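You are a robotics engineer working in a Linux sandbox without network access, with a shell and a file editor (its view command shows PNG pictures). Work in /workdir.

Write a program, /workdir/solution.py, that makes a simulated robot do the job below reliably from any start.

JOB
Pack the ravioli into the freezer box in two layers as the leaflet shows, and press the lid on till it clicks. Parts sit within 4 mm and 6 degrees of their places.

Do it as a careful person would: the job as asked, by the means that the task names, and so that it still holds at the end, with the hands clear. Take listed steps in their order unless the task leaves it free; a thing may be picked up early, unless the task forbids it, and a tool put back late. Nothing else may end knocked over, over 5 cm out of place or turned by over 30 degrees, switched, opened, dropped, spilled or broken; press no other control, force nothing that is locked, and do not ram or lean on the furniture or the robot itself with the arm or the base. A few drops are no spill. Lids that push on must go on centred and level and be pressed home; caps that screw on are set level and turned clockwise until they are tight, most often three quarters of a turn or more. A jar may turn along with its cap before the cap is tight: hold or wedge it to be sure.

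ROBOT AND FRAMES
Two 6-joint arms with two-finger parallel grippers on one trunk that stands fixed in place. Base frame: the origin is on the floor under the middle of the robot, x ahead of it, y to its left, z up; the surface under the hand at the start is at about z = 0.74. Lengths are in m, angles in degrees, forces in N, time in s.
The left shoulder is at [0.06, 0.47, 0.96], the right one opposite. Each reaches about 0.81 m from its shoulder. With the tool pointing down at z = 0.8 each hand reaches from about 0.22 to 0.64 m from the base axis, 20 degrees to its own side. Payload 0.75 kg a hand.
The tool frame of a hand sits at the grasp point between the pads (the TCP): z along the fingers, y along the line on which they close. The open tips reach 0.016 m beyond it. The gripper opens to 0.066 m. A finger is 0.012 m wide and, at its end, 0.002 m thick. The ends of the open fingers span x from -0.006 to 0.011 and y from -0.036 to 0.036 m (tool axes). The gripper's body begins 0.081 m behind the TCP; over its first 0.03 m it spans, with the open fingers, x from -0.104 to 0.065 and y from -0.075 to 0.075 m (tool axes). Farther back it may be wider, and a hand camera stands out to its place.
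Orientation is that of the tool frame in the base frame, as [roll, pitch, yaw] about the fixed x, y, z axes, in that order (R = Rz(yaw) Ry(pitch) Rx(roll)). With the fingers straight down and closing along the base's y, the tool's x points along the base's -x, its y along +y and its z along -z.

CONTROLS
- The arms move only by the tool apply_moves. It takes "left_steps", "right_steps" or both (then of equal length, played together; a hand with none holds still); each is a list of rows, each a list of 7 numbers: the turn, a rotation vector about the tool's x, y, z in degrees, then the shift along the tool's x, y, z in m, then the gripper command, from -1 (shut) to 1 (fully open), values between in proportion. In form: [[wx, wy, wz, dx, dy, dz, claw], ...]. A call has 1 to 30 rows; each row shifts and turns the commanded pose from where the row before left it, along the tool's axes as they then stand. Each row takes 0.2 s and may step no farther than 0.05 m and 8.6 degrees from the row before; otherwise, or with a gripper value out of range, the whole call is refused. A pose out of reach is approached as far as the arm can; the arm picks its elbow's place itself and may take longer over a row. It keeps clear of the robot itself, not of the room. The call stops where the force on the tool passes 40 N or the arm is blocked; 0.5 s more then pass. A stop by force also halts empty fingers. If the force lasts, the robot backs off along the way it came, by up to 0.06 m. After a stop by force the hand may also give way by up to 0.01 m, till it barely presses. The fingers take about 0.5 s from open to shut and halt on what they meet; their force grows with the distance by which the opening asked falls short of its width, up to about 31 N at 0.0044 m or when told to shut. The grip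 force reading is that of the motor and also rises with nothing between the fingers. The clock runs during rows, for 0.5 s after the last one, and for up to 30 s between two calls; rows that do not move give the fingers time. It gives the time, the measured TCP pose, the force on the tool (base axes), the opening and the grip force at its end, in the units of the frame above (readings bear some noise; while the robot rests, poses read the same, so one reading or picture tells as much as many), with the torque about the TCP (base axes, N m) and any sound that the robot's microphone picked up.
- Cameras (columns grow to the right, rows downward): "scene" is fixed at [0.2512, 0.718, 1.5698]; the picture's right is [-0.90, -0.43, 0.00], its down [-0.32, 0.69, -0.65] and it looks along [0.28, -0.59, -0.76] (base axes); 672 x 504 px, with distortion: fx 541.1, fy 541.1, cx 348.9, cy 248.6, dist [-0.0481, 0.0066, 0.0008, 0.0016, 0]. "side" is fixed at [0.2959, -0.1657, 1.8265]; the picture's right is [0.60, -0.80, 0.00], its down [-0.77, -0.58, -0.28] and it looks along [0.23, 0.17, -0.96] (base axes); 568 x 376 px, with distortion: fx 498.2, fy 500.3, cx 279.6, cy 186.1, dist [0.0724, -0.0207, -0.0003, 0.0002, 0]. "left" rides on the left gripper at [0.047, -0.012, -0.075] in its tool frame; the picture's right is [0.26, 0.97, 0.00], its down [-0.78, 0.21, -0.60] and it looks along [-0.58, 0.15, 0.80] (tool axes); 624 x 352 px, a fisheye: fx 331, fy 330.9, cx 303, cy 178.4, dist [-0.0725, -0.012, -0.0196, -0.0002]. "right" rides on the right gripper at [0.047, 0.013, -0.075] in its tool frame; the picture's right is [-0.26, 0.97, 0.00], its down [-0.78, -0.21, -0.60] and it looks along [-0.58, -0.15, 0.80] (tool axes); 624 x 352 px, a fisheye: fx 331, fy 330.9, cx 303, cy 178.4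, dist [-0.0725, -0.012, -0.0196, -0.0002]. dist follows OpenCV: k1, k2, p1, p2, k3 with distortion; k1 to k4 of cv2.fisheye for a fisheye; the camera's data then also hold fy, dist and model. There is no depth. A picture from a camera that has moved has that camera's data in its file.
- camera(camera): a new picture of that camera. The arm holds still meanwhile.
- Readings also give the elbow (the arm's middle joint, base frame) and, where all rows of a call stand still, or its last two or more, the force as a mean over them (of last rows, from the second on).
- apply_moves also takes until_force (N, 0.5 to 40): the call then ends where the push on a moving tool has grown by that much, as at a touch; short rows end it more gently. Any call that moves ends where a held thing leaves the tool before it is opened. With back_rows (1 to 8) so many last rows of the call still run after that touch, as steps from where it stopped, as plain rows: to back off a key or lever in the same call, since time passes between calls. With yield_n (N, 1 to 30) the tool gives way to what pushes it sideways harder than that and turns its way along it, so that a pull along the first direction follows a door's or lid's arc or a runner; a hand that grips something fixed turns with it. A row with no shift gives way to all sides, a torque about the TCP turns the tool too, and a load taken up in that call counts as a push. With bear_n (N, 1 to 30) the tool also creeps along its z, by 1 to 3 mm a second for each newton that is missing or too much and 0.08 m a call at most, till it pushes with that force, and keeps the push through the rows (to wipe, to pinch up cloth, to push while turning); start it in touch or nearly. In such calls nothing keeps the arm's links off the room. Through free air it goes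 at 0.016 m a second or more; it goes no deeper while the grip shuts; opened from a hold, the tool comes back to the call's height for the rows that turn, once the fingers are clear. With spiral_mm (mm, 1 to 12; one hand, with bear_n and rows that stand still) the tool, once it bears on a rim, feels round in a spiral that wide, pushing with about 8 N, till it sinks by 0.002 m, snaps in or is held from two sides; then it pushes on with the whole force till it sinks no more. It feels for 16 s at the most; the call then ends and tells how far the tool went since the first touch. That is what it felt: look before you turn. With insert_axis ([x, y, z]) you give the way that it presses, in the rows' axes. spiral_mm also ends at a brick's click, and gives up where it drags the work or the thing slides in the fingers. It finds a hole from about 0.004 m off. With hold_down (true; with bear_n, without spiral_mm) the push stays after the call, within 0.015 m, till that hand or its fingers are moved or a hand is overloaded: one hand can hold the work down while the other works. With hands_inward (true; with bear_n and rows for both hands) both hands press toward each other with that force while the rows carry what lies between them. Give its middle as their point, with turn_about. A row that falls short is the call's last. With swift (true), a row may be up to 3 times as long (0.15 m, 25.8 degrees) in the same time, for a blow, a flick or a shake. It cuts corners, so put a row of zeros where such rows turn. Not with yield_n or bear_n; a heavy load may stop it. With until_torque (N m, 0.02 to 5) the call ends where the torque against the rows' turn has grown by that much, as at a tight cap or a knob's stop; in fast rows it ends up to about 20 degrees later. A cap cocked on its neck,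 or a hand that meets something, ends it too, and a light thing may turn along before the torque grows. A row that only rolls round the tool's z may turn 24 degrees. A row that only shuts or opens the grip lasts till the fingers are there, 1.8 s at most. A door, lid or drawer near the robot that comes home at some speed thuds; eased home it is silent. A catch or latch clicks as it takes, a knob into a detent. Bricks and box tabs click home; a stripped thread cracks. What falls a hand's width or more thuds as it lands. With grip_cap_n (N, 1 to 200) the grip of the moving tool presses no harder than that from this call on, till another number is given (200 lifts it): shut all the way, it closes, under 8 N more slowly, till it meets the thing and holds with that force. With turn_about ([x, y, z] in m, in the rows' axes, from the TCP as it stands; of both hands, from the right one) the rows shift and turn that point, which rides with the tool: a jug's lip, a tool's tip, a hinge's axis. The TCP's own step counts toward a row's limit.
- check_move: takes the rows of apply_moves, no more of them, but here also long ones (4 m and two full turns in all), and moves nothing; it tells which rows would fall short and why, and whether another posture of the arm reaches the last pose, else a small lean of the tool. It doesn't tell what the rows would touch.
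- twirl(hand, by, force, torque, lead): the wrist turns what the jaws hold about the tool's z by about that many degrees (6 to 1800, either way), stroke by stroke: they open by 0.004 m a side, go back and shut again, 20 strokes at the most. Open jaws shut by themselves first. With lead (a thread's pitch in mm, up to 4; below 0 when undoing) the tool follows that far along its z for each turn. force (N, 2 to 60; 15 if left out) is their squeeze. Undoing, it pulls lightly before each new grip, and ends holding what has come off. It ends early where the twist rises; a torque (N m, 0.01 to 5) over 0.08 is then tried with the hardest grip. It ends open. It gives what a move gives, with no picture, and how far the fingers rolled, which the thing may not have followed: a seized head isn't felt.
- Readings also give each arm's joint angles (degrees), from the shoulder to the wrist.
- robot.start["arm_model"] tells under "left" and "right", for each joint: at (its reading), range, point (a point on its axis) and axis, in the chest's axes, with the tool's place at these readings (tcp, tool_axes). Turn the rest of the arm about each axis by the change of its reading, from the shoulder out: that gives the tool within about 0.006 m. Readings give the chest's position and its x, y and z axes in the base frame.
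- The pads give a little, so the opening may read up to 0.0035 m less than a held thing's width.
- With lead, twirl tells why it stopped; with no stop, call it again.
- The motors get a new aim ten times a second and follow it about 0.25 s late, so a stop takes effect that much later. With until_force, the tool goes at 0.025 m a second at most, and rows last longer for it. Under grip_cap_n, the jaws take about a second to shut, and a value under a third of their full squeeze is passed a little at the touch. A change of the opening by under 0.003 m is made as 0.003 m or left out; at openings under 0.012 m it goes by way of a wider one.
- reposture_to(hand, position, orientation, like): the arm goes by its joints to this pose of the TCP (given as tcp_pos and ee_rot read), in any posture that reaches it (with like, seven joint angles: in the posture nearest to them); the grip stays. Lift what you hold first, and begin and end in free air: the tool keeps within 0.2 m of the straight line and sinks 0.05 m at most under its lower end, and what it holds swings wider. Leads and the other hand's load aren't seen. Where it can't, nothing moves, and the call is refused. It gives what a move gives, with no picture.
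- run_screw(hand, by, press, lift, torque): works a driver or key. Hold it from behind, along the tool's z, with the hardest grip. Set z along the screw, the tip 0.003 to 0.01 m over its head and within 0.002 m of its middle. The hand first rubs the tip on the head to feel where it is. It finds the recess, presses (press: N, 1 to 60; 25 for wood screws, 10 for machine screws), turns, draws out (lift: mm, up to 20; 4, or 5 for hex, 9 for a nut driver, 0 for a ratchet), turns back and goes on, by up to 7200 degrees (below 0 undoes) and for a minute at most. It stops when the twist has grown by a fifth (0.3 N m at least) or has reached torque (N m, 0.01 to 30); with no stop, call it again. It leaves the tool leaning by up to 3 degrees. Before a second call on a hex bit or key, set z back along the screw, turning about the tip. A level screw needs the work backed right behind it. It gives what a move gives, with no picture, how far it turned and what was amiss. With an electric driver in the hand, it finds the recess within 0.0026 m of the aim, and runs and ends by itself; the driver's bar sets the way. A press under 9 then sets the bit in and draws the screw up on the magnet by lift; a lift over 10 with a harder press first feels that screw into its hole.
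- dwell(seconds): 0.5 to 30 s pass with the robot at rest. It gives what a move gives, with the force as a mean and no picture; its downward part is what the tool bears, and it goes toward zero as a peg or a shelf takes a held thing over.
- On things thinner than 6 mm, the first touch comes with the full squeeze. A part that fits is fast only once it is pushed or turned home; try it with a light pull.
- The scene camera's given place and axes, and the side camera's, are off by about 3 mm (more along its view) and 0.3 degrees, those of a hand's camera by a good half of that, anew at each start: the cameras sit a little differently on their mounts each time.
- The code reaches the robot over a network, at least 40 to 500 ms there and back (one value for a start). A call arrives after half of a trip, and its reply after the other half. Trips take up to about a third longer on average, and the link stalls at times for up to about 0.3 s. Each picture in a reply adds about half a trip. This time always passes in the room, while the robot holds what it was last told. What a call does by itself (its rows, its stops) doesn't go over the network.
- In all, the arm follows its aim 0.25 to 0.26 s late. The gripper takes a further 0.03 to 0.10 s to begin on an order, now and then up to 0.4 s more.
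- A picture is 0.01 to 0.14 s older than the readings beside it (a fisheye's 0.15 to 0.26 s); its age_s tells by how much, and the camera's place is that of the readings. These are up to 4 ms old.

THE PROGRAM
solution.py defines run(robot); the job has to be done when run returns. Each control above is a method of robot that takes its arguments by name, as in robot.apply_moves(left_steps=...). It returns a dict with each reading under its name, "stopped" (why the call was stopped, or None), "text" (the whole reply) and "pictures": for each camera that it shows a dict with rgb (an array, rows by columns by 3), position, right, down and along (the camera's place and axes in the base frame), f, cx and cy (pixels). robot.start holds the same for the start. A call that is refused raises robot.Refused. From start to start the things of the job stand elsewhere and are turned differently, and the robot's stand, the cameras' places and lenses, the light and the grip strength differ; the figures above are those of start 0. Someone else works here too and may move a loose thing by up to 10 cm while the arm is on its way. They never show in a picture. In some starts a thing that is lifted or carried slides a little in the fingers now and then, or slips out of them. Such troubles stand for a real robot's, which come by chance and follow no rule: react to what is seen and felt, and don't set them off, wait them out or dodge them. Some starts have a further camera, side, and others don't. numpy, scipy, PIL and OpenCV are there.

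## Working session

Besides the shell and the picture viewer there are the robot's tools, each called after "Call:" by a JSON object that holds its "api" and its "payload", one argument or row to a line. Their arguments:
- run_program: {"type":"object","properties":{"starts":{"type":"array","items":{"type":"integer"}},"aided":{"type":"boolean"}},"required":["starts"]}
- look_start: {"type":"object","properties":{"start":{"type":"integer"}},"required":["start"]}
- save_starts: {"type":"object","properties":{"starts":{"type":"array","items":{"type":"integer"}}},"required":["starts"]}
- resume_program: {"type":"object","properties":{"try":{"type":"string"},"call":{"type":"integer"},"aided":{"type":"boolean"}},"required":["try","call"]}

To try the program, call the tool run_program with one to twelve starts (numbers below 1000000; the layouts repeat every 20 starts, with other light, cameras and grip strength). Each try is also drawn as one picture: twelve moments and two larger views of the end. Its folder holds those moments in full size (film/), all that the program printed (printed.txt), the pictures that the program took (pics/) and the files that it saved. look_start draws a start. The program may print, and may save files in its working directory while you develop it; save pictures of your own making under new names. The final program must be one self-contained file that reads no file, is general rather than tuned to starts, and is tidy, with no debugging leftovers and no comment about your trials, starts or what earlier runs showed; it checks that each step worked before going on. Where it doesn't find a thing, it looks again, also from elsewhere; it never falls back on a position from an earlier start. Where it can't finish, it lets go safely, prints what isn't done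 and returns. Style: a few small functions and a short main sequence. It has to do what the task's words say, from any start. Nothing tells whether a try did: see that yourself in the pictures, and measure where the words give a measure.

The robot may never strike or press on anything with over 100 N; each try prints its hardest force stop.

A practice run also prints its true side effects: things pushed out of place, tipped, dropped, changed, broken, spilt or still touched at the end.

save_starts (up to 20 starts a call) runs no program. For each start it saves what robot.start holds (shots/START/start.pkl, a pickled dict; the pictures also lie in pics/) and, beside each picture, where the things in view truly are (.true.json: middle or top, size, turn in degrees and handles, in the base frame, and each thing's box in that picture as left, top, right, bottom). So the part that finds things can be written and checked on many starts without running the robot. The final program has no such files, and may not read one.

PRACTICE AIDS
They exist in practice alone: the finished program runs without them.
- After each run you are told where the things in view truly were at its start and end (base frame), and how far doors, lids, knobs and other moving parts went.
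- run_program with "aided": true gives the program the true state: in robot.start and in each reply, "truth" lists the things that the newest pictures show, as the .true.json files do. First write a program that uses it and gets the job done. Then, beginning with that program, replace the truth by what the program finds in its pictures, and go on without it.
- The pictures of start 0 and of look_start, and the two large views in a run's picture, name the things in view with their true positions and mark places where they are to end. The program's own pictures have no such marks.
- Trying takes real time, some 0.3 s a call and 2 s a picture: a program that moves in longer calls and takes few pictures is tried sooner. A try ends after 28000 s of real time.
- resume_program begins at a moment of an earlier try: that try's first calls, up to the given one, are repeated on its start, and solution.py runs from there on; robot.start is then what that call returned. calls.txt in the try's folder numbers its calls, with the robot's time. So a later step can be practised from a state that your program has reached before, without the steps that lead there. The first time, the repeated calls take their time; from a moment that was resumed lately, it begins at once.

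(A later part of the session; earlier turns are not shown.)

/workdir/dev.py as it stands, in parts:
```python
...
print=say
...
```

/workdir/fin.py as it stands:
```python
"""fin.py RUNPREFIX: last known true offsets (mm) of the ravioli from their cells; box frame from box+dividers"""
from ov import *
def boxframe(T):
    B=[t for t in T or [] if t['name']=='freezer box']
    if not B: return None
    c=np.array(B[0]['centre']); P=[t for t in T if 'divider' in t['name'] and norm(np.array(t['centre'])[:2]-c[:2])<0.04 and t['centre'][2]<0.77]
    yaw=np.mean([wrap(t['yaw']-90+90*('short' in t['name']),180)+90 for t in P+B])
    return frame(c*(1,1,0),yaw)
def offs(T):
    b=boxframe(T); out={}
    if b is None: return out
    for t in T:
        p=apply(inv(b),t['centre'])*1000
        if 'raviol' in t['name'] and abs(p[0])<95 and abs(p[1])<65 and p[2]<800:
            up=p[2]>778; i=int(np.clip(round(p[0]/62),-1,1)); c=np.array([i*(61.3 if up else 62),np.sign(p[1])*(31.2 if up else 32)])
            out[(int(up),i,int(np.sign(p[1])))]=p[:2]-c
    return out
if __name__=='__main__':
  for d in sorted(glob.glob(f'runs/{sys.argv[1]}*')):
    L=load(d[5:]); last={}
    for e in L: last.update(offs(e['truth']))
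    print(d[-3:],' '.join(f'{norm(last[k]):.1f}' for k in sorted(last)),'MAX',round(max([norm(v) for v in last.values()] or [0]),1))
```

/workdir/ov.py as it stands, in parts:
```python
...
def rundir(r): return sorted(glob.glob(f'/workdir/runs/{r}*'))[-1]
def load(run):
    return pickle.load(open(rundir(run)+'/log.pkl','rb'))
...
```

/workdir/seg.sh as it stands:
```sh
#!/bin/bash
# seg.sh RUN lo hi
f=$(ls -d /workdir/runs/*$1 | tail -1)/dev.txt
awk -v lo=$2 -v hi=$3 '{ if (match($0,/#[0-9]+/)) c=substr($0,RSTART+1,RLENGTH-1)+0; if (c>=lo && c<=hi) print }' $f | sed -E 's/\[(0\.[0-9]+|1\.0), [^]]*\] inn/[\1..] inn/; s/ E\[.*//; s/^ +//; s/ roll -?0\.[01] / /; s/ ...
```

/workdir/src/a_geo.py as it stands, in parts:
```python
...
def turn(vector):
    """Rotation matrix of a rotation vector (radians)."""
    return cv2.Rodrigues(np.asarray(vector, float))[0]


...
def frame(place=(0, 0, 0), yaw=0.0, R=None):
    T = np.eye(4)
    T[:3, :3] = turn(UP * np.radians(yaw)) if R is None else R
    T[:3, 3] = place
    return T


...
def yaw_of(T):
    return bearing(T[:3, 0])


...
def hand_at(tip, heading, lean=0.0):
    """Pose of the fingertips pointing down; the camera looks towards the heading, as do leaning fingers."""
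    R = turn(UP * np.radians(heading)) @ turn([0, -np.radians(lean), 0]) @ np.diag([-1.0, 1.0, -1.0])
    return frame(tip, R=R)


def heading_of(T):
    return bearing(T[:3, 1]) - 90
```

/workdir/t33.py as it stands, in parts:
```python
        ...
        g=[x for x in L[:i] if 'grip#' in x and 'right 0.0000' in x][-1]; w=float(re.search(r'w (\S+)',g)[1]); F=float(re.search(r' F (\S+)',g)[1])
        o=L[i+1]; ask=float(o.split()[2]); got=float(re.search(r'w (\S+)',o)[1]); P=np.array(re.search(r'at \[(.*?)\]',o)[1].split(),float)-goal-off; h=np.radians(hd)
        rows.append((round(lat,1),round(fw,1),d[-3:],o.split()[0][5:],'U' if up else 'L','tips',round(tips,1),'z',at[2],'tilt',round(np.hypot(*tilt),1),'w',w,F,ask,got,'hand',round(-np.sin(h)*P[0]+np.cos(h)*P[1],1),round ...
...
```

View /workdir/v/a.png

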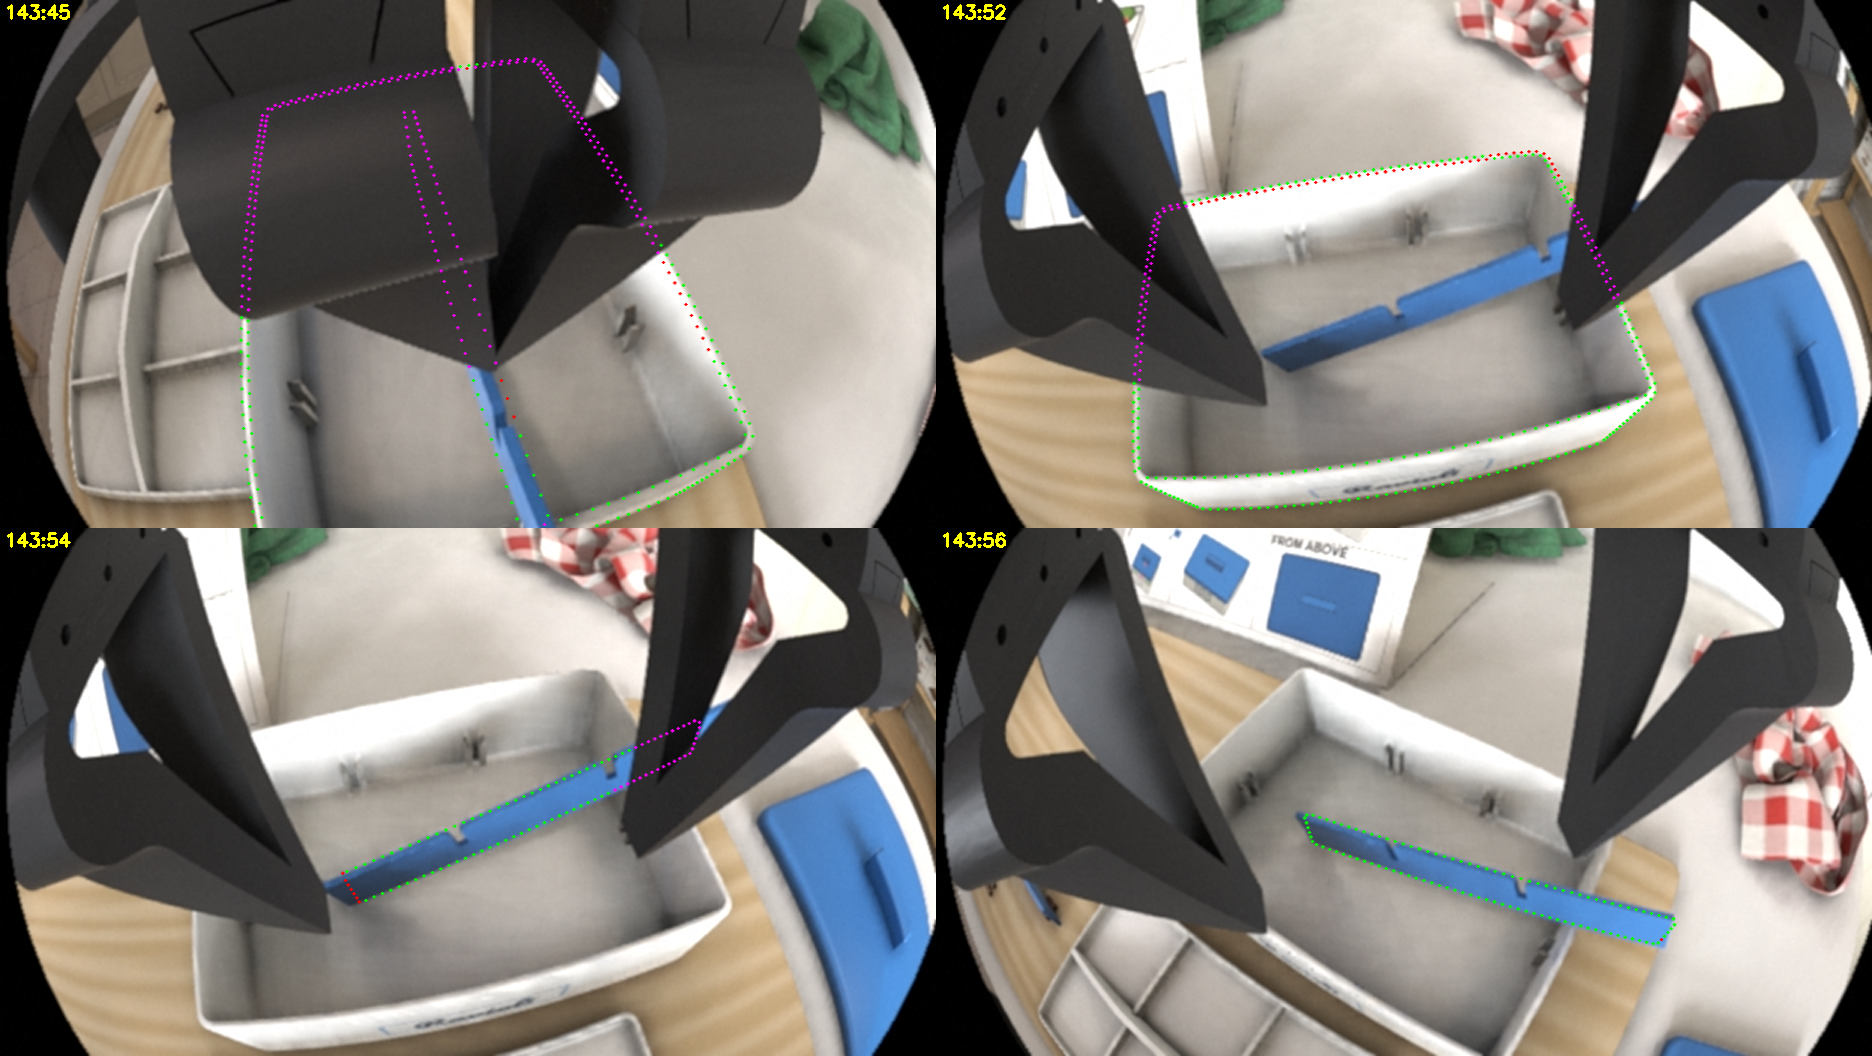

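```bash
cd /workdir && cat lay.py; ./seg.sh 024_start140 505 560 170 | grep -v "^mv.* l to"; grep -n "^hand#\|   hand#" runs/024_start140/dev.txt | grep shelf | head -30
```

```text
"""lay.py PREFIX: per lay: 'at' and misfit in hand axes (forward, left), true offset"""
from fin import *
import re
rows=[]
for d in sorted(glob.glob(f'runs/{sys.argv[1]}*')):
    L=open(d+'/dev.txt').read().split('\n'); P={e['call']:e['truth'] for e in load(d[5:])}
    for i,l in enumerate(L):
        if not l.startswith('at ['): continue
        at=np.array(re.search(r'\[(.*?)\]',l)[1].split(),float); tilt=np.array(re.search(r't\[(.*?)\]',l[3:])[1].split(),float)
        mv=[x for x in L[i-4:i] if 'mv#' in x][-1]; hd=float(re.search(r'hd (\S+)',mv)[1]); st=float(mv.split()[-1]); goal=np.array(re.search(r'to \[(.*?)\]',mv)[1].split(),float)
        S=L[i:i+9]; mis=[x for x in S if x.startswith('misfit')]; bx=[x for x in S if 'spot#' in x and ' box ' in x]
        if not mis or not bx: continue
        m=np.array(re.search(r'\[(.*?)\]',mis[0])[1].split(),float); yaw=float(re.search(r'\] y(\S+)',bx[0])[1]); call=int(re.search(r'#(\d+)',bx[0])[1])
        B=np.array(re.search(r'box +\[(.*?)\]',bx[0])[1].split(),float); binn=np.array(re.search(r'inn\[(.*?)\]',bx[0])[1].split(),float)
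        R=turn(UP*np.radians(yaw-hd)); Rw=turn(UP*np.radians(-hd)); yb=wrap(yaw-90,180)+90
        c=turn(UP*np.radians(-yb))@(goal-B); up=int(goal[2]>780); key=(up,int(np.clip(round(c[0]/62),-1,1)),int(np.sign(c[1])))
        tr=offs(P.get(call)).get(key); tr=(turn(UP*np.radians(yb-hd))@np.r_[tr,0])[:2] if tr is not None else np.full(2,np.nan)
        rows.append((key,d[-3:],call,round(wrap(hd-yb)),st,(R@at),(R@m)[:2],tr,(Rw@binn)[:2]))
if __name__=='__main__':
    for r in sorted(rows,key=lambda r:r[:2]):
        if norm(r[6])>float(sys.argv[2]) or norm(r[7])>float(sys.argv[2])+0.5: print(*r[:5],'at',r[5].round(1),'mis',r[6].round(1),'true',r[7].round(1),'box',r[8].round(1))
    for key in sorted({r[0] for r in rows}):
        A=[r for r in rows if r[0]==key]; f=lambda k:(np.nanmean([r[k] for r in A],0).round(1),np.nanstd([r[k] for r in A],0).round(1))
        print(key,len(A),'hd',round(np.mean([r[3]%360 for r in A])),'at',*f(5),'mis',*f(6),'true',*f(7),'box',*f(8))
spot#505 box [ 597.5 -302.6 752.4] y90.8 [0.57..] inn[-0.4 -0.4 0.2] v0.5 TRUE [ 589 -306 779] y-90 t0
mv#506 r to [ 565.3 -365.8 788. ] hd 45.8 lean -17.0 off [0.8 0.1 1.3] r[-0.2 -0.2 -0. ] F[1.0, 1.5, 2.1] st 0.58
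mv#507 r to [ 565.3 -365.8 767.7] hd 45.8 lean -17.0 off [ 0.5 -0. -0.4] r[-0.1 -0.1 0.2] F[1.2, 0.7, 1.0] st 0.56
at [-0.1 -0.5 3.5] t[-0.5 -0.2] y120.4
grip#508 right 0.0390 {} -> w 0.0381 F 0.2 at [ 565.6 -366. 766.8] hd 45.8 lean -17.0 roll -0.1
mv#509 r to [ 565.6 -366. 831.8] hd 45.8 lean -17.0 off [-1.2 0.3 -1.9] r[ 0.1 0.4 -0.1] F[1.5, -0.1, -2.6] st 0.68
grip#510 right 0.0660 {} -> w 0.0659 F 0.1 at [ 566.2 -366.3 834.1] hd 45.7 lean -16.8 roll -0.3
spot#511 box [ 597.6 -302.6 752.4] y90.8 [0.7..] inn[0.2 0.2 0.2] v0.5 TRUE [ 589 -306 779] y-90 t0
spot#511 orange raviolo [ 567.4 -365.5 756.1] y-149.1 [1.0] inn[ 0.6 -0.4 -0.4] v0.5 TRUE [ 558 -369 765] y35 t0
misfit orange raviolo [-0.5 -0.9 -0.2] y120.2
== orange raviolo call 511 clock 847.4
mv#512 r to [ 397.5 -293.6 897.8] hd 27.6 lean -0.0 off [-1.5 0.7 0. ] r[-0. -0.1 0.1] F[3.9, 2.4, 0.0] st 0.00
spot#513 shelf [ 455.5 -257.6 752.1] y92.6 [0.95] inn[-2.3 4.7 0.2] v0.8 TRUE [ 447 -260 765] y-88 t0
mv#514 r to [ 455.5 -257.6 818.1] hd -87.4 lean -0.0 off [ 0.2 1. -1.2] r[-0.2 0.2 -0.1] F[0.4, -0.4, 1.1] st 0.00
spot#515 shelf [ 455. -257.4 752.3] y92.5 [0.79] inn[-0.5 0.3 0.3] v0.7 TRUE [ 447 -260 765] y-88 t0
mv#516 r to [ 455. -257.4 781.3] hd -87.5 lean -0.0 off [-0.6 -0.9 0.4] r[ 0. -0.3 0. ] F[0.4, 0.0, 1.1] st 0.00
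spot#517 shelf [ 455. -257.3 752.3] y92.5 [0.76] inn[-0. 0.1 -0. ] v0.7 TRUE [ 447 -260 765] y-88 t0
mv#518 r to [ 455. -257.3 763.3] hd -87.5 lean -0.0 off [-0. -0.2 -0.6] r[ 0. 0.3 -0.3] F[-2.5, -0.8, 2.0] st 0.00
grip#519 right 0.0000 {'grip_cap_n': 31} -> w 0.0032 F 24.7 at [ 455.5 -257.5 762.7] hd -87.9 lean -0.1 roll -0.2
mv#520 r to [ 455.5 -257.5 792.7] hd -87.9 lean -0.1 roll -0.2 off [0.6 0.1 1.3] r[ 0. -0.1 0.1] F[1.2, 0.4, -3.8] st 0.00
mv#522 r to [ 433.8 -542.8 912.4] hd -7.7 lean -0.0 off [-0.7 0.4 -1.8] r[ 0.6 0. -0.2] F[1.0, -0.4, -2.3] st 0.00
spot#523 box [ 597.6 -302.7 752.4] y90.8 [0.79] inn[1.4 1.6 0.1] v2.0 TRUE [ 589 -306 779] y-90 t0
mv#524 r to [ 599.3 -300.1 851.9] hd -269.5 lean 4.8 roll -7.0 off [-1.1 -1.4 -5.5] r[-0.5 0.4 0.2] F[0.9, 0.4, 0.6] st 0.00
mv#526 r to [ 599.2 -300.1 836.9] hd -269.5 lean 4.7 roll -7.0 off [ 0.1 -0.5 0.5] r[-0.1 -0.3 -0.1] F[0.3, -0.3, 0.2] st 0.00
mv#527 r to [ 599.2 -300.1 822.9] hd -269.5 lean 4.7 roll -7.0 off [-1.5 0.9 0.1] r[ 0.1 0.2 -0. ] F[1.3, 0.0, 0.6] st 0.00
mv#528 r to [ 592.5 -307.7 807.6] hd -269.2 lean -0.3 off [4.3 0.8 6.1] r[ 0.1 -0.8 0.4] F[-7.5, -2.7, 4.8] st 0.33
the shelf does not go down
mv#529 r to [ 596.8 -306.8 855. ] hd -268.8 lean -0.3 roll -0.8 off [-2.9 -0.7 -9.2] r[-0.5 1.1 -0.2] F[1.9, 0.6, -3.7] st 0.52
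mv#531 r to [ 433.9 -542.8 912. ] hd -7.7 lean -0.0 off [-2.2 2. 1.2] r[ 1.3 -0.5 -0. ] F[4.2, -0.7, -1.7] st 0.00
spot#532 box [ 588.7 -304.8 752. ] y92.2 [0.81..] inn[-9.4 -2.2 -0.7] v2.6 TRUE [ 578 -311 779] y-88 t0
mv#533 r to [ 425.2 -545.1 912. ] hd -7.7 lean -0.0 off [ 0.9 -0.9 -0.3] r[-0.3 -0.2 -0.1] F[4.7, -1.9, -1.1] st 0.00
spot#534 box [ 588.9 -304.6 751.9] y92.5 [0.81] inn[ 0.1 0.2 -1.2] v2.2 TRUE [ 578 -311 779] y-88 t0
mv#535 r to [ 590.4 -302. 851.5] hd -267.8 lean 4.5 roll -6.9 off [ 0.4 -1.4 -3.8] r[-0.3 0.4 -0.3] F[0.5, -0.8, 0.4] st 0.00
mv#537 r to [ 590.4 -302.1 836.6] hd -267.8 lean 4.4 roll -6.9 off [-1. -0.2 0.4] r[-0.1 0.2 0.1] F[0.3, -0.3, 1.8] st 0.00
mv#538 r to [ 590.4 -302.1 822.6] hd -267.8 lean 4.4 roll -6.9 off [-0.3 0.3 0.5] r[-0. 0.2 0.3] F[0.5, 1.7, 0.9] st 0.00
mv#539 r to [ 583.9 -309.8 807.3] hd -267.5 lean -0.6 off [3.6 0.3 5.6] r[-0.1 -1. -0.2] F[-7.4, -1.9, 3.8] st 0.14
the shelf does not go down
mv#540 r to [ 587.5 -309.6 855. ] hd -267.7 lean -0.8 roll -1.0 off [-2.3 -0.2 -8.2] r[-0.2 1.1 -0.1] F[2.1, -0.7, -3.8] st 0.30
mv#542 r to [ 425.5 -545. 912. ] hd -7.6 lean -0.0 off [-1.3 1.5 1. ] r[ 1.1 -0.8 0.3] F[3.8, -0.5, -1.6] st 0.00
spot#543 box [ 587.8 -305.6 752. ] y92.4 [0.82..] inn[-1.3 -1.1 -1. ] v2.7 TRUE [ 577 -312 779] y-88 t0
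mv#544 r to [ 424.1 -545.8 912. ] hd -7.7 lean -0.0 off [ 0.4 -1.2 -0.7] r[-0. 0. -0.3] F[-4.0, 0.5, -1.1] st 0.00
spot#545 box [ 588.1 -305.3 751.9] y92.4 [0.82] inn[ 0.4 0.3 -1. ] v2.2 TRUE [ 577 -312 779] y-88 t0
mv#546 r to [ 589.5 -302.9 851.5] hd -267.8 lean 4.2 roll -6.9 off [-0.2 -2.4 -4.3] r[-0.9 0.5 -0.1] F[0.5, -0.5, 1.4] st 0.00
mv#548 r to [ 589.5 -303. 836.5] hd -267.8 lean 4.0 roll -6.9 off [ 0. -0.5 0.2] r[-0.4 -0.2 -0. ] F[0.6, -0.3, 1.0] st 0.00
mv#549 r to [ 589.5 -303. 822.5] hd -267.8 lean 4.0 roll -6.9 off [-0.6 1.4 0.2] r[ 0.2 -0.2 0.1] F[1.7, 0.3, 0.2] st 0.00
mv#550 r to [ 583.1 -310.7 807.2] hd -267.5 lean -0.9 off [ 1.1 -0.4 0.7] r[ 0.3 -0.1 -0.2] F[-7.0, -1.5, -0.7] st 0.12
mv#551 r to [ 585.6 -309.5 796.2] hd -267.5 lean -0.9 off [ 1.2 -0.1 -0.5] r[-0.1 0.1 0. ] F[-5.7, -1.7, 0.0] st 0.16
mv#552 r to [ 585.6 -309.5 793.2] hd -267.5 lean -0.9 off [-1.8 -0.5 -1.8] r[-0. 0.4 -0. ] F[7.6, 2.3, -1.1] st 0.15
mv#553 r to [ 585.6 -309.5 793.2] hd -267.5 lean -0.9 off [1.4 0.7 0.9] r[ 0. -0.2 -0.1] F[0.9, 0.4, -3.4] st 0.15
mv#554 r to [ 585.6 -309.5 793.2] hd -267.5 lean -0.9 off [ 0.4 1.1 -0. ] r[-0.1 -0.2 -0. ] F[6.9, 2.9, -2.5] st 0.15
mv#555 r to [ 585.6 -309.5 788.2] hd -267.5 lean -0.9 off [0.2 0.7 1.8] r[ 0.1 -0.3 -0. ] F[-1.2, -0.5, 0.3] st 0.14
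grip#556 right 0.0152 {} -> w 0.0154 F 0.0 at [ 584.7 -309.4 787.8] hd -267.5 lean -0.9 roll 0.2
mv#557 r to [ 584.7 -309.4 877.8] hd -267.5 lean -0.9 roll 0.2 off [0.7 0.5 2.2] r[ 0.4 -0.5 0.2] F[0.7, 0.9, -2.9] st 0.45
grip#558 right 0.0660 {} -> w 0.0659 F 0.1 at [ 585.5 -309.1 883.3] hd -267.4 lean -0.7 roll -0.3
spot#559 box [ 587.5 -308.1 752. ] y92.3 [0.81] inn[-0.7 -3. 0.1] v0.8 TRUE [ 579 -312 791] y92 t0
== shelf call 559 clock 934.4
mv#560 r to [ 519.3 -329. 905. ] hd 17.1 lean -0.0 off [-1.5 -0.3 -2.7] r[ 0.1 -0.3 -0. ] F[5.9, 1.9, -0.6] st 0.00
667:   hand#521 shelf sc 0.54 d[-0.1 -0.1 -0.2] r[ 0.  -0.1 -0. ]
668:   hand#521 shelf sc 0.41 d[-4.5 -0.5 -9.8] r[ 0.4 -1.5 -0.1]
670:   hand#523 shelf sc 0.61 d[ 0.  0. -0.] r[-0.  -0.1  0. ]
671:   hand#523 shelf sc 0.61 d[ 0.4  0.  -0.1] r[-0.  -0.2  0. ]
674:   hand#525 shelf sc 0.39 d[-0.1 -0.   0. ] r[ 0.  -0.1  0. ]
675:   hand#525 shelf sc 0.37 d[ 0.  -0.   0.2] r[ 0.  -0.3  0.1]
683:   hand#532 shelf sc 0.61 d[-0.  -0.1  0. ] r[ 0.  -0.1  0. ]
684:   hand#532 shelf sc 0.60 d[ 0.  -0.1  0. ] r[ 0.1 -0.2  0. ]
687:   hand#534 shelf sc 0.61 d[-0. -0.  0.] r[ 0.  -0.1  0. ]
688:   hand#534 shelf sc 0.61 d[ 0. -0. -0.] r[ 0.  -0.1 -0. ]
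691:   hand#536 shelf sc 0.39 d[-0.1  0.   0.1] r[-0.  -0.2  0. ]
692:   hand#536 shelf sc 0.38 d[0.  0.  0.2] r[-0.  -0.3  0.1]
700:   hand#543 shelf sc 0.61 d[-0.1 -0.  -0.1] r[ 0.  -0.1  0. ]
701:   hand#543 shelf sc 0.61 d[-0.  -0.  -0.1] r[ 0.  -0.2 -0. ]
704:   hand#545 shelf sc 0.60 d[-0.  0. -0.] r[ 0. -0.  0.]
705:   hand#545 shelf sc 0.60 d[ 0.1  0.  -0. ] r[ 0.  -0.1 -0. ]
708:   hand#547 shelf sc 0.36 d[-0.1  0.   0. ] r[ 0.  -0.1  0. ]
709:   hand#547 shelf sc 0.37 d[0.5 0.  0. ] r[-0.  -0.4  0.1]
```

```bash
cd /workdir && cat > t53.py <<'E'
from fin import *
for run in sys.argv[1:]:
    L=load(run); last={}; lb=None; done=set(); print(run)
    marks={int(l.split('call ')[1].split()[0]):l.split(' call')[0] for l in open(rundir(run)+'/dev.txt') if l.startswith('== ') and 'call' in l}
    for e in L:
        if e['call'] in done: continue
        done.add(e['call']); o=offs(e['truth']); b=boxframe(e['truth']); ch={k:v for k,v in o.items() if k not in last or norm(v-last[k])>1.6}
        moved=b is not None and (lb is None or norm((b-lb)[:2,3])>0.0016)
        if ch or moved: print('  ',e['call'],marks.get(e['call'],''),('box '+str((b[:2,3]*1000).round())+f' {yaw_of(b):.1f}') if moved else '',' '.join(f"{k}:{'NEW' if k not in last else ''}{v.round(1)}" for k,v in ch.items()))
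        last.update(ch)
        if moved: lb=b
E
python3 t53.py 024_start140 024_start120 024_start138
```

```text
024_start140
   0  box [575.   0.] 90.0 
   33 == box box [ 590. -301.] 90.0 
   53  box [ 591. -303.] 90.0 
   61  box [ 590. -306.] 90.0 
   83  box [ 592. -307.] 90.0 
   96  box [ 590. -307.] 90.0 
   117  box [ 592. -307.] 90.0 
   124  box [ 589. -306.] 90.0 
   172   (0, 0, -1):NEW[ 0. -2.]
   188   (1, 0, -1):NEW[ 1.  -1.8]
   224 == orange raviolo  (0, 0, -1):[0. 1.]
   272 == orange raviolo  (0, 0, 1):NEW[-1. -0.]
   320   (0, 1, -1):NEW[ 1. -1.]
   339   (1, 1, -1):NEW[ 0.7 -1.8]
   398 == orange raviolo  (0, 1, 1):NEW[-0.  1.]
   441   (0, -1, -1):NEW[ 0. -2.]
   460   (1, -1, -1):NEW[-2.8 -1.5]
   511 == orange raviolo  (0, -1, 1):NEW[-1. -1.]
   532  box [ 578. -311.] 92.0 (0, 1, 1):[-1.6  7.9] (0, 1, -1):[ 1.8 -4.2] (0, -1, 1):[-2.9  0.3] (0, 0, 1):[-2.7  4.1]
   559 == shelf box [ 579. -313.] 92.0 
   640 == pink raviolo  (1, 0, 1):NEW[-0.9 -0.1]
   780   (1, -1, -1):[ 1.1 -0.7]
   795   (1, 0, -1):[0.9 0.1]
   808 == green raviolo  (1, -1, -1):[-0.9 -1.6]
   865 == green raviolo  (1, -1, 1):NEW[-0.7 -1. ]
   890  box [ 589. -308.] 92.0 (1, 1, -1):[0.6 0. ]
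024_start120
   0  box [575.   0.] 90.0 
   29 == box box [ 592. -298.] 90.0 
   57  box [ 590. -299.] 90.0 
   76  box [ 593. -299.] 90.0 
   115  box [ 592. -301.] 90.0 
   228 == orange raviolo  (0, 0, -1):NEW[ 0. -1.]
   273 == orange raviolo  (0, 0, 1):NEW[ 0. -0.]
   317 == orange raviolo  (0, 1, -1):NEW[-0. -1.]
   358 == orange raviolo  (0, 1, 1):NEW[-0.  1.]
   398 == orange raviolo  (0, -1, -1):NEW[-1.1  0.3]
   445 == orange raviolo  (0, -1, 1):NEW[0. 1.]
   467  box [ 587. -304.] 90.0 (0, 1, 1):[-1.  3.]
   483 == shelf box [ 587. -306.] 90.0 
   527 == pink raviolo  (1, 0, -1):NEW[ 0.  -0.8]
   571 == pink raviolo  (1, 0, 1):NEW[0.  0.8]
   613 == green raviolo  (1, 1, -1):NEW[-1.3 -0.8]
   712 == green raviolo  (1, -1, -1):NEW[-0.7  0.2]
   767 == green raviolo  (1, -1, 1):NEW[ 0.3 -0.2]
   791  box [ 597. -302.] 90.0 (0, 0, 1):[-1.  2.] (1, -1, -1):[-0.7  2.2] (1, 0, -1):[-1.   1.2] (1, 1, -1):[-2.3  1.2] (1, -1, 1):[-0.7  1.8]
024_start138
   0  box [503.  71.] 82.0 
   32 == box box [ 562. -255.] 88.0 
   82  box [ 566. -255.] 88.0 
   173   (0, 0, -1):NEW[ 1.2 -1. ]
   195  box [ 565. -253.] 88.0 (1, 0, -1):NEW[ 2.2 -1.7]
   260 == orange raviolo  (0, 0, 1):NEW[-0.1  0. ]
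   304 == orange raviolo  (0, 1, -1):NEW[0.6 0.1]
   355 == orange raviolo  (0, 1, 1):NEW[0.4 1.1]
   402  box [ 567. -252.] 89.0 (0, -1, -1):NEW[ 1.6 -0.1]
   437   (0, 0, -1):[-0.2 -0. ]
   451   (1, -1, -1):NEW[1.2 3.1]
   510 == orange raviolo box [ 566. -250.] 87.0 (0, 1, 1):[-1.7  1.2] (0, -1, 1):NEW[ 0.3 -1.2]
   536 == shelf box [ 563. -252.] 88.0 (0, 1, 1):[-0.2  3.2]
   578 == pink raviolo  (1, 0, -1):[1.1 0.2]
   626 == pink raviolo  (1, 0, 1):NEW[-0.1 -0.2]
   672   (1, 1, -1):NEW[1.8 1.4]
   746 == green raviolo  (1, 1, 1):NEW[-0.3 -0.1]
   868 == green raviolo  (1, -1, 1):NEW[ 0.2 -1.3]
   893  box [ 573. -247.] 88.0 (0, 0, 1):[-1.2  2. ]
```

```bash
cd /workdir && cat > t54.py <<'E'
from fin import *
import re
np.set_printoptions(precision=1,suppress=True,linewidth=200)
def hand(l):
    p=np.array(re.search(r'at \[(.*?)\]',l)[1].split(),float)/1000; hd,ln,ro=[float(re.search(k+r' (\S+)',l)[1]) for k in ('hd','lean','roll')]
    return hand_at(p,hd,ln)@frame(R=turn([np.radians(-ro),0,0]))
def tb(T,name='freezer box'):
    B=[t for t in T or [] if t['name']==name]; return np.array(B[0]['centre'])[:2]*1000 if B else None
R={'shelf':[],'lid':[]}
for d in sorted(sum([glob.glob(f'runs/{a}*') for a in sys.argv[1:]],[])):
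    run=d[5:]; L=load(run); X=open(d+'/dev.txt').read().split('\n')
    for name in ('shelf','lid'):
        m=[i for i,l in enumerate(X) if l.startswith(f'== {name} call')]
        if not m: continue
        i=m[0]; i0=max(j for j in range(i) if X[j].startswith('== ')); c0=int(X[i0].split('call ')[1].split()[0]); c1=int(X[i].split('call ')[1].split()[0])
        g=[l for l in X[i0:i] if 'grip#' in l][-2]; cg=int(re.search(r'#(\d+)',g)[1]); H=hand(g)
        held=[e for e in L if e['shape']==name and 'cam' in e and e['pose'][2,3]<0.3 and c0<e['call']<cg][-2]['T']
        bel=(H@held)[:2,3]*1000
        after=[e for e in L if e['call']>=c1 and tb(e['truth']) is not None][0]['truth']
        tru=tb(after,'box shelf') if name=='shelf' else tb(after)
        sp=[l for l in X[:i] if 'spot#' in l and ' box [' in l.replace('  ',' ') and 'TRUE' in l and int(re.search(r'#(\d+)',l)[1])<cg]
        def gauge(l): return np.array(re.search(r'box +\[(.*?)\]',l)[1].split(),float)[:2]-np.array(re.search(r'TRUE \[(.*?)\]',l)[1].split(),float)[:2]
        pre=[l for l in sp if int(re.search(r'#(\d+)',l)[1])<=c0][-1]; bl=sp[-1]
        b0=np.array(re.search(r'TRUE \[(.*?)\]',pre)[1].split(),float)[:2]
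        if tru is None: continue
        tro=sum('does not' in l or 'slipped' in l or 'did not' in l for l in X[i0:i])
        R[name].append((run[1:3]+run[-4:],bel-tru-gauge(pre),bel-tru-gauge(bl),tb(after)-b0,tro,round(heading_of(H))))
for k,v in R.items():
    print(k)
    for r in v: print('  ',*r)
    for j in (1,2,3): A=np.array([r[j] for r in v]); print('  mean',A.mean(0),'sd',A.std(0))
E
python3 t54.py 019 024
```

```text
shelf
   19t123 [0.6 0.5] [0.5 0.4] [-2. -3.] 0 90
   19t125 [-1.1 -0.2] [-1.2 -0.2] [-3. -4.] 0 90
   19t134 [1.  0.1] [0.9 0.1] [-3. -5.] 0 88
   19t135 [ 0.2 -2.1] [ 0.2 -2.1] [-4. -2.] 0 -269
   19t136 [ 0.4 -0.1] [ 0.4 -0.1] [-3. -3.] 0 90
   19t137 [-0.5 -0. ] [-0.6 -0. ] [-2. -5.] 0 -268
   19t138 [-3.5 -2.5] [-3.5 -2.5] [-1.  0.] 0 88
   19t140 [-1.8 -1.9] [-1.8 -1.8] [-2. -3.] 0 90
   24t120 [-0.6 -0.6] [-3.2 -0.5] [-4. -4.] 1 -270
   24t123 [-1.3 -1.5] [-1.3 -1.4] [-2. -5.] 0 -270
   24t137 [-1.   0.4] [-1.4 -0. ] [-1. -2.] 1 -270
   24t138 [-0.7 -1.1] [-0.7 -1.1] [-3. -2.] 0 88
   24t139 [-1.1 -1.2] [-1.1 -1.1] [-2. -2.] 0 -270
   24t140 [-2.7 -0.6] [-5.2 -3.9] [-10.  -7.] 2 -268
   24t141 [ 1.  -0.9] [ 0.9 -0.9] [-2. -2.] 0 -270
   24t142 [ 0.5 -0.3] [ 0.5 -0.3] [-2. -2.] 0 90
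   24t144 [ 0.7 -1.6] [ 0.6 -1.6] [-3. -3.] 0 90
   24t150 [-1.3  4.7] [-1.3  4.7] [-1. -3.] 0 -91
  mean [-0.6 -0.5] sd [1.2 1.5]
  mean [-1.  -0.7] sd [1.6 1.7]
  mean [-2.8 -3.2] sd [2.  1.6]
lid
   19t123 [-0.2 -0.9] [-0.2 -0.9] [8. 3.] 0 90
   19t125 [ 0.9 -0. ] [ 0.8 -0. ] [5. 4.] 0 90
   19t134 [0.3 0.1] [0.3 0.1] [7. 3.] 0 87
   19t135 [ 1.2 -0. ] [1.1 0.1] [8. 4.] 0 -269
   19t136 [ 0.6 -0.5] [ 0.6 -0.5] [6. 5.] 0 -270
   19t137 [-0.5 -0.7] [-0.5 -0.7] [9. 5.] 0 -269
   19t138 [-1.3 -1.1] [-1.2 -1.1] [11.  7.] 0 88
   19t140 [-1.3  0.7] [-4.3 -1.6] [19. 10.] 1 -270
   24t120 [-2.3  0.7] [-2.3  0.8] [9. 3.] 0 -270
   24t123 [ 0.2 -1.1] [ 0.3 -1. ] [9. 3.] 0 -270
   24t137 [-0.8 -0.9] [-3.8 -1.6] [10.  5.] 0 -269
   24t138 [-0.3  1.1] [-0.3  1.1] [10.  4.] 0 88
   24t139 [-1.2 -1.3] [-1.1 -1.3] [12.  6.] 0 -269
   24t140 [-1.1  1. ] [-1.1  1. ] [10.  4.] 0 -268
   24t141 [-1.5 -0. ] [-1.5 -0. ] [10.  7.] 0 90
   24t142 [-1.8  0. ] [-1.8  0. ] [5. 4.] 0 90
   24t144 [6.9 0.6] [6.9 0.7] [4. 3.] 0 89
   24t150 [ 0.8 -0.4] [ 0.8 -0.4] [8. 6.] 0 89
  mean [-0.1 -0.2] sd [2.  0.7]
  mean [-0.4 -0.3] sd [2.3 0.8]
  mean [8.9 4.8] sd [3.2 1.8]
```

```bash
cd /workdir && for s in 120 139 141 144; do echo "--- $s"; tac runs/024_start$s/dev.txt | awk '/== lid/{f=1} f{print} /spot.* box /{if(f) exit}' | tac | grep -v "hand#\|INBOX\|text:" | sed -E 's/^ +//; s/ +/ /g' | cut -c1-170; done
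```

```text
--- 120
spot#779 box [ 594.9 -302.6 751.8] t[0. 0.] y90.2 [0.54, 0.54, 0.54, 0.45, 0.46, 0.51, 0.53, 0.45, 0.5, 0.44] inn[ 2.4 -0.4 -0.5] v2.3 TRUE [ 588 -305 791] y90 t0 E[ 1.2 
mv#780 r to [ 588.2 -308.1 856.6] hd 90.0 lean 5.0 roll -7.0 off [ 1. -2.9 -4.8] r[-1. 0.4 -0.2] F[-5.9, -1.5, -1.4] st 0.00
mv#782 r to [ 588.3 -308.1 841.7] hd 90.0 lean 4.9 roll -7.0 off [-0.3 0.2 -1.3] r[-0. 0. 0.] F[-1.1, -0.4, 1.3] st 0.00
mv#783 r to [ 588.3 -308.1 831.2] hd 90.0 lean 4.9 roll -7.0 off [-0. 0.6 -0.2] r[0.1 0.1 0.3] F[0.5, -0.3, 0.1] st 0.00
mv#784 r to [ 600. -297.1 814.2] hd -269.7 lean -0.1 roll -0.0 off [ 1.1 -1.2 1.2] r[ 0. -0.2 0. ] F[-8.3, -3.4, -0.1] st 0.56
!! call 785 stopped: stopped in row 2 (right hand): the force on the tool changed by as much as was asked; the commanded pose now lies on the row's lin
mv#785 r to [ 599.7 -299.9 810.7] hd -269.7 lean -0.1 roll -0.0 off [1.5 1.6 6.2] r[-0.1 -0.1 0. ] F[-8.9, -2.6, -0.9] st 0.53
!! call 786 heard: snap
grip#788 right 0.0333 {} -> w 0.0333 F 0.0 at [ 601.8 -298.3 811.5] hd -269.6 lean -0.3 roll 0.4
mv#789 r to [ 601.8 -298.3 911.5] hd -269.6 lean -0.3 roll 0.4 off [ 0.8 0.2 -1.2] r[ 0.1 -0.1 -0.2] F[-5.6, -1.8, -0.6] st 1.07
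grip#790 right 0.0660 {} -> w 0.0661 F 0.0 at [ 602.6 -298.1 909.8] hd -269.8 lean -0.2 roll 0.2
== lid call 790 clock 1435.1
--- 139
spot#778 box [ 554.2 -308.9 751.9] t[ 0.1 -0. ] y90.5 [0.55, 0.56, 0.56, 0.46, 0.52, 0.51, 0.36, 0.38, 0.39, 0.2] inn[ 3.1 -0.8 -0.4] v2.4 TRUE [ 555 -305 791] y-89 t0 E[
mv#779 r to [ 547.7 -315.8 856.1] hd -269.8 lean 4.8 roll -7.1 off [-1.4 -1.1 -4.4] r[-1. 0.5 -0. ] F[-4.4, -1.2, -0.3] st 0.00
mv#781 r to [ 547.8 -315.7 841.1] hd -269.7 lean 4.8 roll -7.1 off [ 0.8 2.3 -0.7] r[-0.1 -0.2 -0. ] F[1.4, -0.5, 0.5] st 0.00
mv#782 r to [ 547.8 -315.7 841.1] hd -269.7 lean 4.8 roll -7.1 off [-0.4 -0.1 -2.2] r[0.2 0.1 0. ] F[5.5, 2.9, -1.8] st 0.00
mv#783 r to [ 547.8 -315.7 830.6] hd -269.7 lean 4.8 roll -7.1 off [-0.8 -0.8 1.2] r[ 0.2 -0.1 -0. ] F[0.0, 0.0, 1.3] st 0.00
mv#784 r to [ 559.3 -304.7 813.7] hd -269.4 lean -0.2 roll -0.1 off [ 0.9 -1.5 1. ] r[-0.1 0. 0.3] F[-7.4, -3.2, 0.8] st 0.00
!! call 785 stopped: stopped in row 2 (right hand): the force on the tool changed by as much as was asked; the commanded pose now lies on the row's lin
mv#785 r to [ 558.8 -307.7 810.2] hd -269.4 lean -0.2 roll -0.1 off [1.5 1.5 5.8] r[ 0. -0.2 0.1] F[-6.6, -3.0, -1.4] st 0.00
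!! call 787 heard: snap
grip#789 right 0.0333 {} -> w 0.0333 F 0.1 at [ 565. -305. 812.8] hd -269.4 lean 0.0 roll -1.3
mv#790 r to [ 565. -305. 912.8] hd -269.4 lean 0.0 roll -1.3 off [-0. -0.1 -7.1] r[-0.4 1.1 0.2] F[0.3, 0.6, -2.0] st 0.15
grip#791 right 0.0660 {} -> w 0.066 F 0.1 at [ 566. -304.7 907.5] hd -269.2 lean -0.3 roll -0.4
== lid call 791 clock 1525.0
--- 141
spot#804 box [ 538. -294.7 751.9] t[0. 0.] y90.2 [0.61, 0.61, 0.64, 0.58, 0.55, 0.57, 0.45, 0.57, 0.43, 0.16] inn[ 1.3 0.8 -0.6] v2.3 TRUE [ 538 -293 779] y90 t0 E[ 1.1 0
mv#805 r to [ 531.6 -301.4 856. ] hd 89.9 lean 5.2 roll -7.1 off [-0.5 -6. -3.6] r[-0.9 0.2 -0.3] F[-3.9, -1.5, -0.3] st 0.00
mv#807 r to [ 531.6 -301.4 841.1] hd 89.9 lean 5.2 roll -7.1 off [-0.7 -0.2 -2.4] r[-0.2 0.1 0.3] F[0.1, -0.1, 0.3] st 0.00
mv#808 r to [ 531.6 -301.4 830.6] hd 89.9 lean 5.2 roll -7.1 off [-0.7 0.8 -0.1] r[ 0.2 0.3 -0.1] F[0.2, -0.2, 0.1] st 0.00
mv#809 r to [ 543.2 -290.5 813.6] hd -269.8 lean 0.2 roll -0.1 off [2. 0.7 1.2] r[-0.2 -0.2 0.2] F[-5.7, -1.9, -0.4] st 0.00
!! call 810 stopped: stopped in row 2 (right hand): the force on the tool changed by as much as was asked; the commanded pose now lies on the row's lin
mv#810 r to [ 543.8 -291.3 810.1] hd -269.8 lean 0.2 roll -0.1 off [1.2 1.2 6.4] r[-0.1 -0. 0.1] F[-5.7, -2.2, 0.6] st 0.00
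!! call 811 heard: snap
grip#813 right 0.0333 {} -> w 0.033 F 0.1 at [ 546.7 -288.5 813. ] hd -270.0 lean 0.3 roll -0.1
mv#814 r to [ 546.7 -288.5 913. ] hd -270.0 lean 0.3 roll -0.1 off [0.7 0.8 1.9] r[ 0.1 0. -0.3] F[1.6, 0.2, -1.8] st 0.00
grip#815 right 0.0660 {} -> w 0.066 F 0.1 at [ 547.6 -287. 918.1] hd -269.9 lean 0.5 roll -0.3
== lid call 815 clock 1516.1
--- 144
spot#871 box [ 553. -350.2 751.9] t[-0. -0.] y89.5 [0.59, 0.59, 0.59, 0.51, 0.56, 0.32, 0.25, 0.26, 0.45, 0.53] inn[ 2. -0.5 -0.6] v2.7 TRUE [ 551 -347 791] y-90 t0 E[ 0.
mv#872 r to [ 546.4 -355.4 856. ] hd 89.2 lean 5.2 roll -7.0 off [ 3.8 -4.2 -2.6] r[-0.5 0.3 -0.4] F[-5.2, -1.1, -0.8] st 0.00
mv#874 r to [ 546.4 -355.5 841. ] hd 89.2 lean 5.1 roll -7.0 off [-1.4 -0.1 -1.5] r[-0.2 0.2 -0. ] F[0.0, 0.4, 0.8] st 0.00
mv#875 r to [ 546.4 -355.5 830.5] hd 89.2 lean 5.1 roll -7.0 off [0.2 0.7 0.6] r[0.2 0.1 0.3] F[1.0, 0.0, 0.7] st 0.00
mv#876 r to [ 558.1 -344.7 813.5] hd 89.5 lean 0.1 roll -0.0 off [ 2. -2.3 1.3] r[-0.4 -0.5 -0.1] F[-7.0, -2.5, 1.3] st 0.00
!! call 877 stopped: stopped in row 2 (right hand): the force on the tool changed by as much as was asked; the commanded pose now lies on the row's lin
mv#877 r to [ 558.7 -348.6 810. ] hd 89.5 lean 0.1 roll -0.0 off [1.6 1.7 4.6] r[-0.1 -0.3 -0. ] F[-2.8, -0.2, 0.7] st 0.00
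!! call 879 heard: snap
grip#881 right 0.0334 {} -> w 0.033 F 0.0 at [ 563.7 -346. 811.8] hd 89.4 lean 0.2 roll -1.2
mv#882 r to [ 563.7 -346. 911.8] hd 89.4 lean 0.2 roll -1.2 off [ 0.9 -0.4 1.2] r[-0. -0.1 -0.2] F[0.6, -0.3, -2.4] st 0.00
grip#883 right 0.0660 {} -> w 0.0659 F 0.0 at [ 564.7 -346.1 913.8] hd 89.6 lean 0.1 roll -1.5
== lid call 883 clock 1928.9
```

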